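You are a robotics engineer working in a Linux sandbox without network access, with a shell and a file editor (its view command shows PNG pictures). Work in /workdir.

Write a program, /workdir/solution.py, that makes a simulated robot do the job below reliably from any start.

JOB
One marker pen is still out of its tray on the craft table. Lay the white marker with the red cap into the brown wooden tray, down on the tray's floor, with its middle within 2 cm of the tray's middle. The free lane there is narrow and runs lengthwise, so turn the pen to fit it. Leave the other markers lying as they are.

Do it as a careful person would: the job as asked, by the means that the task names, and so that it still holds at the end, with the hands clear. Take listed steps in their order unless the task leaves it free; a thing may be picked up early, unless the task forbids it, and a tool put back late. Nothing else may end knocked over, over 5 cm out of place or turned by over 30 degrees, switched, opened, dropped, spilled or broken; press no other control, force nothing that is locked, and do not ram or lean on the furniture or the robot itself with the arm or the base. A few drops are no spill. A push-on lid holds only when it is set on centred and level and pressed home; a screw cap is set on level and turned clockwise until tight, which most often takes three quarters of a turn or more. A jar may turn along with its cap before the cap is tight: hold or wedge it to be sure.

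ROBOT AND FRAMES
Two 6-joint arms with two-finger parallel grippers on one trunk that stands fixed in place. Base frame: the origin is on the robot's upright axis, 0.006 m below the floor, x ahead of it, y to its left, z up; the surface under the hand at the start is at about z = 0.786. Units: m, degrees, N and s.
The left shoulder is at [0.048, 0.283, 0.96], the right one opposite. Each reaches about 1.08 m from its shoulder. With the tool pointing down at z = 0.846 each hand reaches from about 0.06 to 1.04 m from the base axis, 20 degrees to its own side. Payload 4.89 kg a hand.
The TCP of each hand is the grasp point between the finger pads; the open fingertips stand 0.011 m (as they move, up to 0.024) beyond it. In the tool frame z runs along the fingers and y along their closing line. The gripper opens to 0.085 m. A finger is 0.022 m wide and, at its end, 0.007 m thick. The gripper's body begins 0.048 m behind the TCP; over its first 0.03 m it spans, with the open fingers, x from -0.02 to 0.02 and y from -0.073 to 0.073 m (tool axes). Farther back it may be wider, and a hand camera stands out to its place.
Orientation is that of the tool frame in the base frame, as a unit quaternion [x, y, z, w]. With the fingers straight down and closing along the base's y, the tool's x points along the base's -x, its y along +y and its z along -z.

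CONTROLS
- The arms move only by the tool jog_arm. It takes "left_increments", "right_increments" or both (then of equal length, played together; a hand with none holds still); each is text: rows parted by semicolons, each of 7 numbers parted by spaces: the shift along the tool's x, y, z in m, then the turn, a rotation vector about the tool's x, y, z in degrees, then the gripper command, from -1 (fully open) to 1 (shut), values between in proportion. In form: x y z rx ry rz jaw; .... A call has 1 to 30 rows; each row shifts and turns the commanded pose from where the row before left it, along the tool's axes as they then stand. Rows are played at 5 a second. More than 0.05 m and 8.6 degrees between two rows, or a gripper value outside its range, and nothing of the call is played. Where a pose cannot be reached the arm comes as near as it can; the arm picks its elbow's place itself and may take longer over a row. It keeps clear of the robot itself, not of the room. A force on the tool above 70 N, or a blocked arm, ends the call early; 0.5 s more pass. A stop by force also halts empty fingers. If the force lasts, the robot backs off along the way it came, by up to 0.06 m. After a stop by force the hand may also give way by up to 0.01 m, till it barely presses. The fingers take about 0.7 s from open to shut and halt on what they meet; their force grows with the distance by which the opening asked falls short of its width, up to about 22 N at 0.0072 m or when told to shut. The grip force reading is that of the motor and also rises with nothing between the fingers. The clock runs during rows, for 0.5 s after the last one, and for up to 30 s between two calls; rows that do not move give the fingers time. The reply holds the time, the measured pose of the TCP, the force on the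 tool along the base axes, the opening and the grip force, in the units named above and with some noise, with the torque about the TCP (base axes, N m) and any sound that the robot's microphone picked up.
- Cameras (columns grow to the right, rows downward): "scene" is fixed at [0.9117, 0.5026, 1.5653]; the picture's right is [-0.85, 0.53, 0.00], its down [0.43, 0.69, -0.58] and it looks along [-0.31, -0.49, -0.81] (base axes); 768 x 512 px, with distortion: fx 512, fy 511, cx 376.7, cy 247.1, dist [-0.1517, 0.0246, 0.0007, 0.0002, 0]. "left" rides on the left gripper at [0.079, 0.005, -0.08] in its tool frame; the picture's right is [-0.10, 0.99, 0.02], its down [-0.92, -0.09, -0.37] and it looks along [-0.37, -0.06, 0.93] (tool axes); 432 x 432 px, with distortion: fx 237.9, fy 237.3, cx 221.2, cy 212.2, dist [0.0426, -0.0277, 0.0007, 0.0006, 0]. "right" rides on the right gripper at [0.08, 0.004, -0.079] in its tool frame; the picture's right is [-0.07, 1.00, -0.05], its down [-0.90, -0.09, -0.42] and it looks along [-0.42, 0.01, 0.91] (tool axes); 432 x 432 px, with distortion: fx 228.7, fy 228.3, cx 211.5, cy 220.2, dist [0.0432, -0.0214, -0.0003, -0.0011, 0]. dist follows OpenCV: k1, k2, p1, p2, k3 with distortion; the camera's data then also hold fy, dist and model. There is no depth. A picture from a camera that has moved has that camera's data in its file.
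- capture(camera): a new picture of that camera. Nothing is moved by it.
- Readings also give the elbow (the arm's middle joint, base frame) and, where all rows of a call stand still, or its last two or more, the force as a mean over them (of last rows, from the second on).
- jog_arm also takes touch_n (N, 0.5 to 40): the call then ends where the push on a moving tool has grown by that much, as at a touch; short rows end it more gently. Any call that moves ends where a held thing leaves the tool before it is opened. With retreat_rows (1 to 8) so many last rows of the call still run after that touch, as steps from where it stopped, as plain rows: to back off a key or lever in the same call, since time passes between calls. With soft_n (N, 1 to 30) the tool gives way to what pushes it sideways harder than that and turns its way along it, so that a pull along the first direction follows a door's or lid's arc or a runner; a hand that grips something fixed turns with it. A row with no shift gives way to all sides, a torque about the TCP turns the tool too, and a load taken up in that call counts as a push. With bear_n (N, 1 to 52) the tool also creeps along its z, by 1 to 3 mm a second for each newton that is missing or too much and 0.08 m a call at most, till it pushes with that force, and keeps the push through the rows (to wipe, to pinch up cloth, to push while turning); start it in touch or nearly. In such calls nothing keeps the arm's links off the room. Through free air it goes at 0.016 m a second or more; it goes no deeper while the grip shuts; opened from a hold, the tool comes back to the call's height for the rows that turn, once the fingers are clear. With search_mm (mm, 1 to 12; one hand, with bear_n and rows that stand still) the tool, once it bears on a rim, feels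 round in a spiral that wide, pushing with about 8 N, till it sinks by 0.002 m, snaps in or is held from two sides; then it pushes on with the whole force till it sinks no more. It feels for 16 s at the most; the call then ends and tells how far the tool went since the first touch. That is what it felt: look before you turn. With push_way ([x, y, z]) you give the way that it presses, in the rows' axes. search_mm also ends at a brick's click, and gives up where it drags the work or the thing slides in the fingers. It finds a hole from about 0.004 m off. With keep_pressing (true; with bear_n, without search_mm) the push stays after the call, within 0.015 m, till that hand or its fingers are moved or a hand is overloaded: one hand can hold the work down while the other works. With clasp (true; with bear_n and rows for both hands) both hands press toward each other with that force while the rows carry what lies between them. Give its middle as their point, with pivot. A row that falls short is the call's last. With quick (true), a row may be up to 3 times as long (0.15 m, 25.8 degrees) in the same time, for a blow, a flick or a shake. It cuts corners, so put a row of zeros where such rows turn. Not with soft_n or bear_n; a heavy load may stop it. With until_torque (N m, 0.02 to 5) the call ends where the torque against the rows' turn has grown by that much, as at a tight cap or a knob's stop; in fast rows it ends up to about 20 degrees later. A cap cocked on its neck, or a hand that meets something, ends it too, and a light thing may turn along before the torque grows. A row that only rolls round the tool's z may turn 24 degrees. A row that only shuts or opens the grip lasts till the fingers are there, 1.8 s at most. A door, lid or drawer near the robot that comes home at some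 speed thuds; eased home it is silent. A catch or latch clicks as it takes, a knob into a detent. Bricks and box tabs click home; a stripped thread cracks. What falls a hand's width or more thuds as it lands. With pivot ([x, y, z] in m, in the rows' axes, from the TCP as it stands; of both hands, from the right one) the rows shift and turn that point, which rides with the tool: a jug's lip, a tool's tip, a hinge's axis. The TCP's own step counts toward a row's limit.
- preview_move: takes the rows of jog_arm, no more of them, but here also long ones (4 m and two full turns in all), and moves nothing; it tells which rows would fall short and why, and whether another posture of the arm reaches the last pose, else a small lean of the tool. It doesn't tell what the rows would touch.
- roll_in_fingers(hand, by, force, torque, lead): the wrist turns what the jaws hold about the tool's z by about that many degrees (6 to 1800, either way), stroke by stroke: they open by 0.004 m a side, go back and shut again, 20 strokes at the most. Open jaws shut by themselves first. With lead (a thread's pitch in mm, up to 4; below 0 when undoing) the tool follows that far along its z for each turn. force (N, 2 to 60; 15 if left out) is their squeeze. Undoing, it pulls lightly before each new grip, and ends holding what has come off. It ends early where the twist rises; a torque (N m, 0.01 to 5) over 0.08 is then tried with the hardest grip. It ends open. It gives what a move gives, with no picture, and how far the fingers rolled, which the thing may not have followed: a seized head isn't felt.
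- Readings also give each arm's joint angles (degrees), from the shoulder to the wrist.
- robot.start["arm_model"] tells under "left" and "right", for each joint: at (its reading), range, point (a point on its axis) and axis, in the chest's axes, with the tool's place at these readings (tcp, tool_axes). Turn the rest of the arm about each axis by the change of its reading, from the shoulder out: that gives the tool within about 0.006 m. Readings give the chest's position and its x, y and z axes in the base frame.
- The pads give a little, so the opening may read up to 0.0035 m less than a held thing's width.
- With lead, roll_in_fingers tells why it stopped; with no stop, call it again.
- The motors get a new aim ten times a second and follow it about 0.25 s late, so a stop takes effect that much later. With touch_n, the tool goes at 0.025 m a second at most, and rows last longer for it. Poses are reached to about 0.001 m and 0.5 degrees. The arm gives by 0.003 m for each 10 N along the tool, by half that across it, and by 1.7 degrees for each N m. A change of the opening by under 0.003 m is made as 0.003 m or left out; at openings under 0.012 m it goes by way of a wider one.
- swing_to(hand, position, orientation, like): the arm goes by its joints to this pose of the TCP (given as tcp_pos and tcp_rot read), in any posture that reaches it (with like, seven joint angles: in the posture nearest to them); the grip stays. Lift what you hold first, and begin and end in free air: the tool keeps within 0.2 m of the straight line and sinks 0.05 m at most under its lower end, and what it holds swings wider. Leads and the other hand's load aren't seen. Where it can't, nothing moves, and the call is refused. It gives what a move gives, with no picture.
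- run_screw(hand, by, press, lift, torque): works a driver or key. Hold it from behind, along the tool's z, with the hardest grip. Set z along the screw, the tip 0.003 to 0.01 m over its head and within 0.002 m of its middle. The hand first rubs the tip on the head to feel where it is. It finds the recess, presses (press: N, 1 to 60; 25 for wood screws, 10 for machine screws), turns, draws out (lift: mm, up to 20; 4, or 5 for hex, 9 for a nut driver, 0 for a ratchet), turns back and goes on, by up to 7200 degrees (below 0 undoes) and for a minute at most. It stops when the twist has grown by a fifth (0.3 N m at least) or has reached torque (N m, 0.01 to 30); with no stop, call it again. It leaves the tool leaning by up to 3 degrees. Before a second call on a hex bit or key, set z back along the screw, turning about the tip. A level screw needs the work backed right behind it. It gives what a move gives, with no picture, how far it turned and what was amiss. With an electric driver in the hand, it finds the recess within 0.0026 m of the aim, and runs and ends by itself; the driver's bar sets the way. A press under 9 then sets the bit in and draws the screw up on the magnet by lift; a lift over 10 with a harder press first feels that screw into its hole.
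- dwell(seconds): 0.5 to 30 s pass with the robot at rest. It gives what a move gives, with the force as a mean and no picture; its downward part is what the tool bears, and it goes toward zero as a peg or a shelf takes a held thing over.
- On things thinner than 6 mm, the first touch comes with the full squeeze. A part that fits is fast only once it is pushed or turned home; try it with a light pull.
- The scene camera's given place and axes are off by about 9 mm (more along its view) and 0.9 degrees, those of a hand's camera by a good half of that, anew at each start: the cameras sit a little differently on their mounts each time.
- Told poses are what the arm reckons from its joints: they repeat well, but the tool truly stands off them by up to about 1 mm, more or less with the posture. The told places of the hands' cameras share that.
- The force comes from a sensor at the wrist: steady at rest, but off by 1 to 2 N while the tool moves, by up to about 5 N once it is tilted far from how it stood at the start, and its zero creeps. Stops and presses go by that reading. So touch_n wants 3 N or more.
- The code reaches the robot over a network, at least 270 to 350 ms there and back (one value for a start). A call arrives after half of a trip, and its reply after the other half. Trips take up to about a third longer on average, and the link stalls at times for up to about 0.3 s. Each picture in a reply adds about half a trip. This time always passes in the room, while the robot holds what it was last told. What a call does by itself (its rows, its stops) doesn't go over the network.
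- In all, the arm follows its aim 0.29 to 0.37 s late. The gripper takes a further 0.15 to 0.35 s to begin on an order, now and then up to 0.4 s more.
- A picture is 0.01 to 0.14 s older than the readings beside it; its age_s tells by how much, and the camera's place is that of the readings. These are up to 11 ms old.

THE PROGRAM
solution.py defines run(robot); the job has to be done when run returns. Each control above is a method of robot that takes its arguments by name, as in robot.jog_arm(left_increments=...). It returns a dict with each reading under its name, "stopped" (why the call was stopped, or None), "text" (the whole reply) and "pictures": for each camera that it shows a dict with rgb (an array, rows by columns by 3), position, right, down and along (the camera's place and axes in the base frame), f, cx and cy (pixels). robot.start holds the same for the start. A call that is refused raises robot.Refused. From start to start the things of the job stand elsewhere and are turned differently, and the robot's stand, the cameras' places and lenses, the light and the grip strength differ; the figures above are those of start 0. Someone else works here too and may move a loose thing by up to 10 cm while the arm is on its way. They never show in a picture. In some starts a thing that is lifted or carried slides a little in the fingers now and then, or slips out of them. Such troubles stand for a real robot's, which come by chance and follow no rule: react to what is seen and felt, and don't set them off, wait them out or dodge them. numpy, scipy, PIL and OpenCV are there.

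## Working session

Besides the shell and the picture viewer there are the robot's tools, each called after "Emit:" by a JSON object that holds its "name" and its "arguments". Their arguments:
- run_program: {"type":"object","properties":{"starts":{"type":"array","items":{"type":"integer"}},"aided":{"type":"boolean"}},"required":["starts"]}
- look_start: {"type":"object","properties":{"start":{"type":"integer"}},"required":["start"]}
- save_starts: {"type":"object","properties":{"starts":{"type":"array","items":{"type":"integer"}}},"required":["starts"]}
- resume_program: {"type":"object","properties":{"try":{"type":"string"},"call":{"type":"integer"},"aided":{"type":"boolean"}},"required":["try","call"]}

Start 0 reads:
t: 0.0
left_tcp_pos: [0.504, 0.2453, 1.0463]
left_tcp_rot: [0.0, 1.0, -0.001, 0.001]
left_wrist_force: [0.0, 0.0, 0.0]
left_wrist_torque: [0.0, 0.0, 0.0]
left_width: 0.0851
left_grasp_force: 0.1
left_joint angles: [5.1, -3.0, 0.0, 107.3, 104.3, 89.9, 5.1]
left_elbow: [0.0371, 0.4151, 1.384]
right_tcp_pos: [0.6701, -0.2648, 1.0321]
right_tcp_rot: [-0.001, 1.0, 0.0, 0.001]
right_wrist_force: [0.0, 0.0, 0.0]
right_wrist_torque: [0.0, 0.0, 0.0]
right_width: 0.0851
right_grasp_force: 0.1
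right_joint angles: [2.0, 18.2, 0.0, 85.0, 103.4, 90.0, 1.9]
right_elbow: [0.1929, -0.4082, 1.3641]
chest position: [0.0001, 0.0002, 0.9602]
chest axes: [[1.0, -0.0001, 0.0], [0.0001, 1.0, 0.0], [0.0, 0.0, 1.0]]
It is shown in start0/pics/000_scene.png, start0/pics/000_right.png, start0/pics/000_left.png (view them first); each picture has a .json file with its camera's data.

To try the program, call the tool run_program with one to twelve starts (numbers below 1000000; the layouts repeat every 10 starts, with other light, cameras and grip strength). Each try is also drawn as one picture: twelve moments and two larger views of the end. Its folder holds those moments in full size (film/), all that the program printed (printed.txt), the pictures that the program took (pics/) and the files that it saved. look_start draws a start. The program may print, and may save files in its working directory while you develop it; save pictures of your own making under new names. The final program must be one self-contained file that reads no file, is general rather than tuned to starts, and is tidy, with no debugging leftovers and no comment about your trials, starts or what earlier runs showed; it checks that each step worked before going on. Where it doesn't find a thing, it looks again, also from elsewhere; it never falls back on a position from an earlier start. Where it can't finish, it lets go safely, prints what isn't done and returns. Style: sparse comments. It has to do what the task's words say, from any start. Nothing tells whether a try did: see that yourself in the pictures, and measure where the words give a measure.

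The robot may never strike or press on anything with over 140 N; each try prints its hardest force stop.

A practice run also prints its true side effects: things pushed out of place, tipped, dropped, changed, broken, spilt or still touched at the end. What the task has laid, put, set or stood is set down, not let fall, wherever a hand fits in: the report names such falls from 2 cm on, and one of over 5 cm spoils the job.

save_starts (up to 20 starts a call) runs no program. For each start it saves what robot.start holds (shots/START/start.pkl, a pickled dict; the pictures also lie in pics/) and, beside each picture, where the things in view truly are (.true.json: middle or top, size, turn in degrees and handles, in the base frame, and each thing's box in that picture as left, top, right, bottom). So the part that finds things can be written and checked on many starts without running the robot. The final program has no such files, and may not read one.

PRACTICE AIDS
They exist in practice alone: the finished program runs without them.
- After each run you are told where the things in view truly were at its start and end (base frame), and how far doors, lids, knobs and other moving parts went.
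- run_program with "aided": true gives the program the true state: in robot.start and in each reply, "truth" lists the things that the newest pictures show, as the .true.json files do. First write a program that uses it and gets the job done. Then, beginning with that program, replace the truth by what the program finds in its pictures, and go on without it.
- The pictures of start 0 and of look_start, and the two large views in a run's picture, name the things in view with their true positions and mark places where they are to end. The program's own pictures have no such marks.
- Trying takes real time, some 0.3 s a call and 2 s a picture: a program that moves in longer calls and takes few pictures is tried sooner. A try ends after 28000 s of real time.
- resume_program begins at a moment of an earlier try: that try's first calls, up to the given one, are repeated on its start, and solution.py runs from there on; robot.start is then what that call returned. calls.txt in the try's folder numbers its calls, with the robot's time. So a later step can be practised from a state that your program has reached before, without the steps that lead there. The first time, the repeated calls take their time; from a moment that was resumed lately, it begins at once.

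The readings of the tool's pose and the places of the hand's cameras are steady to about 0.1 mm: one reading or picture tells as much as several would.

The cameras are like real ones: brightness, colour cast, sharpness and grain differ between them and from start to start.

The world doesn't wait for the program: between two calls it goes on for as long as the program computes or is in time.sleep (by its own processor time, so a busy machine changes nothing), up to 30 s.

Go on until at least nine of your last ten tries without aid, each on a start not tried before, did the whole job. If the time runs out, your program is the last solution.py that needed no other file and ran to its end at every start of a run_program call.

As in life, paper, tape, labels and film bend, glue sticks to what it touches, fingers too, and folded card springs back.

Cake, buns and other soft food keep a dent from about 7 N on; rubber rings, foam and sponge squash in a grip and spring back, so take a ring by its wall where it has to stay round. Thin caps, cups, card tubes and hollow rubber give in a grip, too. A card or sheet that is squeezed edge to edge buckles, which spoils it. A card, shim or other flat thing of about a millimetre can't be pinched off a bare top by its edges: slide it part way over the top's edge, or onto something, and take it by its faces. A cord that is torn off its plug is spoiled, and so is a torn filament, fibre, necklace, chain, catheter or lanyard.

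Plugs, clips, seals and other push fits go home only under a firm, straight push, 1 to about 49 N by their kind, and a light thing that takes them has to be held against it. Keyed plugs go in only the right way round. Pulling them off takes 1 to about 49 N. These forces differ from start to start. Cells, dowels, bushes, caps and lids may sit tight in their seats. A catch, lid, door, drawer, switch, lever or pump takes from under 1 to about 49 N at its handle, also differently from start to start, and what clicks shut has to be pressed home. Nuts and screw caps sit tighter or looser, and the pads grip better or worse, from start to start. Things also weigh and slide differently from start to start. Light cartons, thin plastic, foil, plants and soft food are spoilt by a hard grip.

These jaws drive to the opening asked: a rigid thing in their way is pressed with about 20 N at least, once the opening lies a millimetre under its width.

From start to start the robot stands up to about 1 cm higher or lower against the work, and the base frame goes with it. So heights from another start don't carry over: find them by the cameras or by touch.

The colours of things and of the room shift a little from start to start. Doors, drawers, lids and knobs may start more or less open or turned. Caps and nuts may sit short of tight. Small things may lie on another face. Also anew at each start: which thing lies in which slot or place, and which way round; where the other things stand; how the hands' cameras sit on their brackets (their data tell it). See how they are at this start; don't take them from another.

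```bash
cd /workdir; ls -laR . | head -50; cat start0/pics/*.json
```

```text
.:
total 16
drwxr-xr-x  4 agent agent 4096 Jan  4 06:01 .
drwxr-xr-x 22 root  root  4096 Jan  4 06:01 ..
drwxr-xr-x  2 agent agent 4096 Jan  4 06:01 pics
drwxr-xr-x  3 agent agent 4096 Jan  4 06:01 start0

./pics:
total 8
drwxr-xr-x 2 agent agent 4096 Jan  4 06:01 .
drwxr-xr-x 4 agent agent 4096 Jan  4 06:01 ..

./start0:
total 12
drwxr-xr-x 3 agent agent 4096 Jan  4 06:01 .
drwxr-xr-x 4 agent agent 4096 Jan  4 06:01 ..
drwxr-xr-x 2 agent agent 4096 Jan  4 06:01 pics

./start0/pics:
total 1148
drwxr-xr-x 2 agent agent   4096 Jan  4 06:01 .
drwxr-xr-x 3 agent agent   4096 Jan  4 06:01 ..
-rw-r--r-- 1 agent agent    277 Jan  1  1970 000_left.json
-rw-r--r-- 1 agent agent 268032 Jan  1  1970 000_left.png
-rw-r--r-- 1 agent agent    278 Jan  1  1970 000_right.json
-rw-r--r-- 1 agent agent 267140 Jan  1  1970 000_right.png
-rw-r--r-- 1 agent agent    273 Jan  1  1970 000_scene.json
-rw-r--r-- 1 agent agent 611850 Jan  1  1970 000_scene.png
{"position": [0.4229, 0.2508, 1.127], "right": [0.1023, 0.9945, -0.0228], "down": [0.9227, -0.0864, 0.3757], "along": [0.3717, -0.0595, -0.9264], "f": 237.9, "cx": 221.2, "cy": 212.2, "fy": 237.3, "dist": [0.0426, -0.0277, 0.0007, 0.0006, 0], "model": "radial", "age_s": 0.021}{"position": [0.5898, -0.2608, 1.1122], "right": [0.0726, 0.996, 0.0524], "down": [0.9035, -0.0879, 0.4194], "along": [0.4223, 0.0169, -0.9064], "f": 228.7, "cx": 211.5, "cy": 220.2, "fy": 228.3, "dist": [0.0432, -0.0214, -0.0003, -0.0011, 0], "model": "radial", "age_s": 0.018}{"position": [0.9117, 0.5026, 1.5653], "right": [-0.85, 0.5267, 0.0], "down": [0.4285, 0.6916, -0.5815], "along": [-0.3063, -0.4943, -0.8136], "f": 512.0, "cx": 376.7, "cy": 247.1, "fy": 511.0, "dist": [-0.1517, 0.0246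, 0.0007, 0.0002, 0], "model": "radial", "age_s": 0.07}
```

View /workdir/start0/pics/000_scene.png

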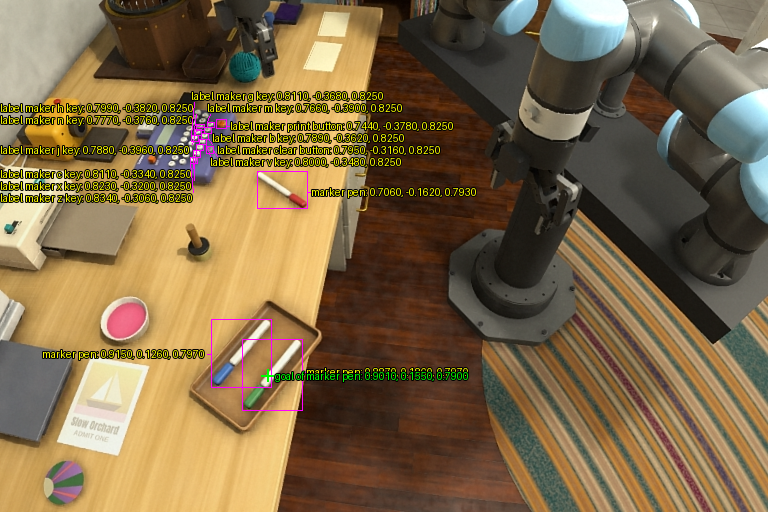

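View /workdir/start0/pics/000_right.png

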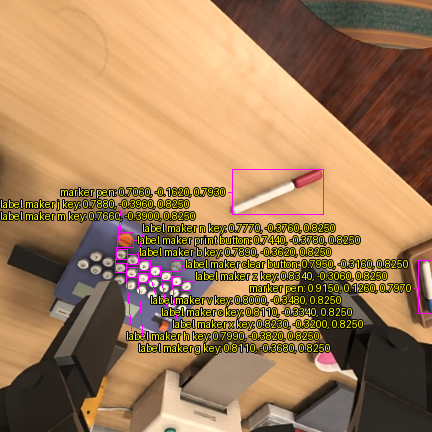

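View /workdir/start0/pics/000_left.png

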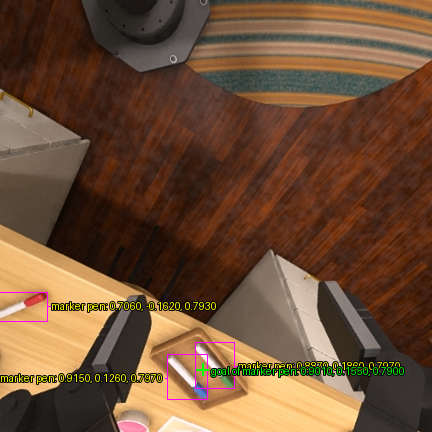

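Emit:
{"name": "save_starts", "arguments": {"starts": [0,1,2,3,4,5,6,7,8,9,10,11,12,13,14,15,16,17,18,19]}}

```text
shots/0: start.pkl, pics/000_scene.true.json, pics/000_right.true.json, pics/000_left.true.json
shots/1: start.pkl, pics/000_scene.true.json, pics/000_right.true.json, pics/000_left.true.json
shots/2: start.pkl, pics/000_scene.true.json, pics/000_right.true.json, pics/000_left.true.json
shots/3: start.pkl, pics/000_scene.true.json, pics/000_right.true.json, pics/000_left.true.json
shots/4: start.pkl, pics/000_scene.true.json, pics/000_right.true.json, pics/000_left.true.json
shots/5: start.pkl, pics/000_scene.true.json, pics/000_right.true.json, pics/000_left.true.json
shots/6: start.pkl, pics/000_scene.true.json, pics/000_right.true.json, pics/000_left.true.json
shots/7: start.pkl, pics/000_scene.true.json, pics/000_right.true.json, pics/000_left.true.json
shots/8: start.pkl, pics/000_scene.true.json, pics/000_right.true.json, pics/000_left.true.json
shots/9: start.pkl, pics/000_scene.true.json, pics/000_right.true.json, pics/000_left.true.json
shots/10: start.pkl, pics/000_scene.true.json, pics/000_right.true.json, pics/000_left.true.json
shots/11: start.pkl, pics/000_scene.true.json, pics/000_right.true.json, pics/000_left.true.json
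shots/12: start.pkl, pics/000_scene.true.json, pics/000_right.true.json, pics/000_left.true.json
shots/13: start.pkl, pics/000_scene.true.json, pics/000_right.true.json, pics/000_left.true.json
shots/14: start.pkl, pics/000_scene.true.json, pics/000_right.true.json, pics/000_left.true.json
shots/15: start.pkl, pics/000_scene.true.json, pics/000_right.true.json, pics/000_left.true.json
shots/16: start.pkl, pics/000_scene.true.json, pics/000_right.true.json, pics/000_left.true.json
shots/17: start.pkl, pics/000_scene.true.json, pics/000_right.true.json, pics/000_left.true.json
shots/18: start.pkl, pics/000_scene.true.json, pics/000_right.true.json, pics/000_left.true.json
shots/19: start.pkl, pics/000_scene.true.json, pics/000_right.true.json, pics/000_left.true.json
```

```bash
cd /workdir; ls -R shots | head -40; cat shots/0/pics/*scene*.true.json; nproc; python -c "import cv2,scipy,numpy,sys;print(cv2.__version__,scipy.__version__,numpy.__version__,sys.version)"; pip list 2>/dev/null
```

```text
shots:
0
1
10
11
12
13
14
15
16
17
18
19
2
3
4
5
6
7
8
9

shots/0:
pics
start.pkl

shots/0/pics:
000_left.json
000_left.png
000_left.true.json
000_right.json
000_right.png
000_right.true.json
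000_scene.json
000_scene.png
000_scene.true.json

shots/1:
pics
start.pkl
{"time_s": 0.0, "things": [{"name": "marker pen", "centre": [0.706, -0.162, 0.793], "size": [0.136, 0.015, 0.014], "yaw": 110.0, "tilt": 0, "foot_top_z": [0.786, 0.8], "box": [257, 171, 307, 208]}, {"name": "game piece tray inside", "top": [0.901, 0.155, 0.79], "size": [0.104, 0.18], "yaw": 115.0}, {"name": "marker pen", "centre": [0.887, 0.186, 0.797], "size": [0.136, 0.015, 0.014], "yaw": 25.0, "tilt": 0, "foot_top_z": [0.79, 0.804], "box": [242, 339, 302, 410]}, {"name": "marker pen", "centre": [0.915, 0.126, 0.797], "size": [0.136, 0.015, 0.014], "yaw": 25.0, "tilt": 0, "foot_top_z": [0.79, 0.804], "box": [211, 319, 271, 387]}, {"name": "label maker clear button", "centre": [0.795, -0.316, 0.825], "handles": [[0.795, -0.316, 0.828]], "moves": "slides", "axis": [0.0, 0.0, -1.0], "now": -0.0, "shut_open": [0.0, 0.003], "box": [206, 146, 213, 153]}, {"name": "label maker print button", "centre": [0.744, -0.378, 0.825], "handles": [[0.744, -0.378, 0.828]], "moves": "slides", "axis": [0.0, 0.0, -1.0], "now": -0.0, "shut_open": [0.0, 0.003], "box": [216, 119, 226, 128]}, {"name": "label maker b key", "centre": [0.789, -0.362, 0.825], "handles": [[0.789, -0.362, 0.828]], "moves": "slides", "axis": [0.0, 0.0, -1.0], "now": -0.0, "shut_open": [0.0, 0.003], "box": [201, 133, 208, 139]}, {"name": "label maker n key", "centre": [0.777, -0.376, 0.825], "handles": [[0.777, -0.376, 0.828]], "moves": "slides", "axis": [0.0, 0.0, -1.0], "now": -0.0, "shut_open": [0.0, 0.003], "box": [204, 127, 211, 133]}, {"name": "label maker v key", "centre": [0.8, -0.348, 0.825], "handles": [[0.8, -0.348, 0.828]], "moves": "slides", "axis": [0.0, 0.0, -1.0], "now": -0.0, "shut_open": [0.0, 0.003], "box": [199, 139, 206, 144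]}, {"name": "label maker m key", "centre": [0.766, -0.39, 0.825], "handles": [[0.766, -0.39, 0.828]], "moves": "slides", "axis": [0.0, 0.0, -1.0], "now": -0.0, "shut_open": [0.0, 0.003], "box": [207, 122, 214, 127]}, {"name": "label maker c key", "centre": [0.811, -0.334, 0.825], "handles": [[0.811, -0.334, 0.828]], "moves": "slides", "axis": [0.0, 0.0, -1.0], "now": -0.0, "shut_open": [0.0, 0.003], "box": [196, 144, 203, 150]}, {"name": "label maker x key", "centre": [0.823, -0.32, 0.825], "handles": [[0.823, -0.32, 0.828]], "moves": "slides", "axis": [0.0, 0.0, -1.0], "now": -0.0, "shut_open": [0.0, 0.003], "box": [193, 150, 200, 157]}, {"name": "label maker z key", "centre": [0.834, -0.306, 0.825], "handles": [[0.834, -0.306, 0.828]], "moves": "slides", "axis": [0.0, 0.0, -1.0], "now": -0.0, "shut_open": [0.0, 0.003], "box": [190, 157, 197, 163]}, {"name": "label maker h key", "centre": [0.799, -0.382, 0.825], "handles": [[0.799, -0.382, 0.828]], "moves": "slides", "axis": [0.0, 0.0, -1.0], "now": -0.0, "shut_open": [0.0, 0.003], "box": [194, 129, 201, 135]}, {"name": "label maker g key", "centre": [0.811, -0.368, 0.825], "handles": [[0.811, -0.368, 0.828]], "moves": "slides", "axis": [0.0, 0.0, -1.0], "now": -0.0, "shut_open": [0.0, 0.003], "box": [191, 135, 198, 141]}, {"name": "label maker j key", "centre": [0.788, -0.396, 0.825], "handles": [[0.788, -0.396, 0.828]], "moves": "slides", "axis": [0.0, 0.0, -1.0], "now": -0.0, "shut_open": [0.0, 0.003], "box": [196, 124, 204, 130]}]}2
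4.12.0 1.16.1 2.3.5 3.13.15 (main, Aug  5 2026, 12:25:43) [GCC 15.3.0]
```

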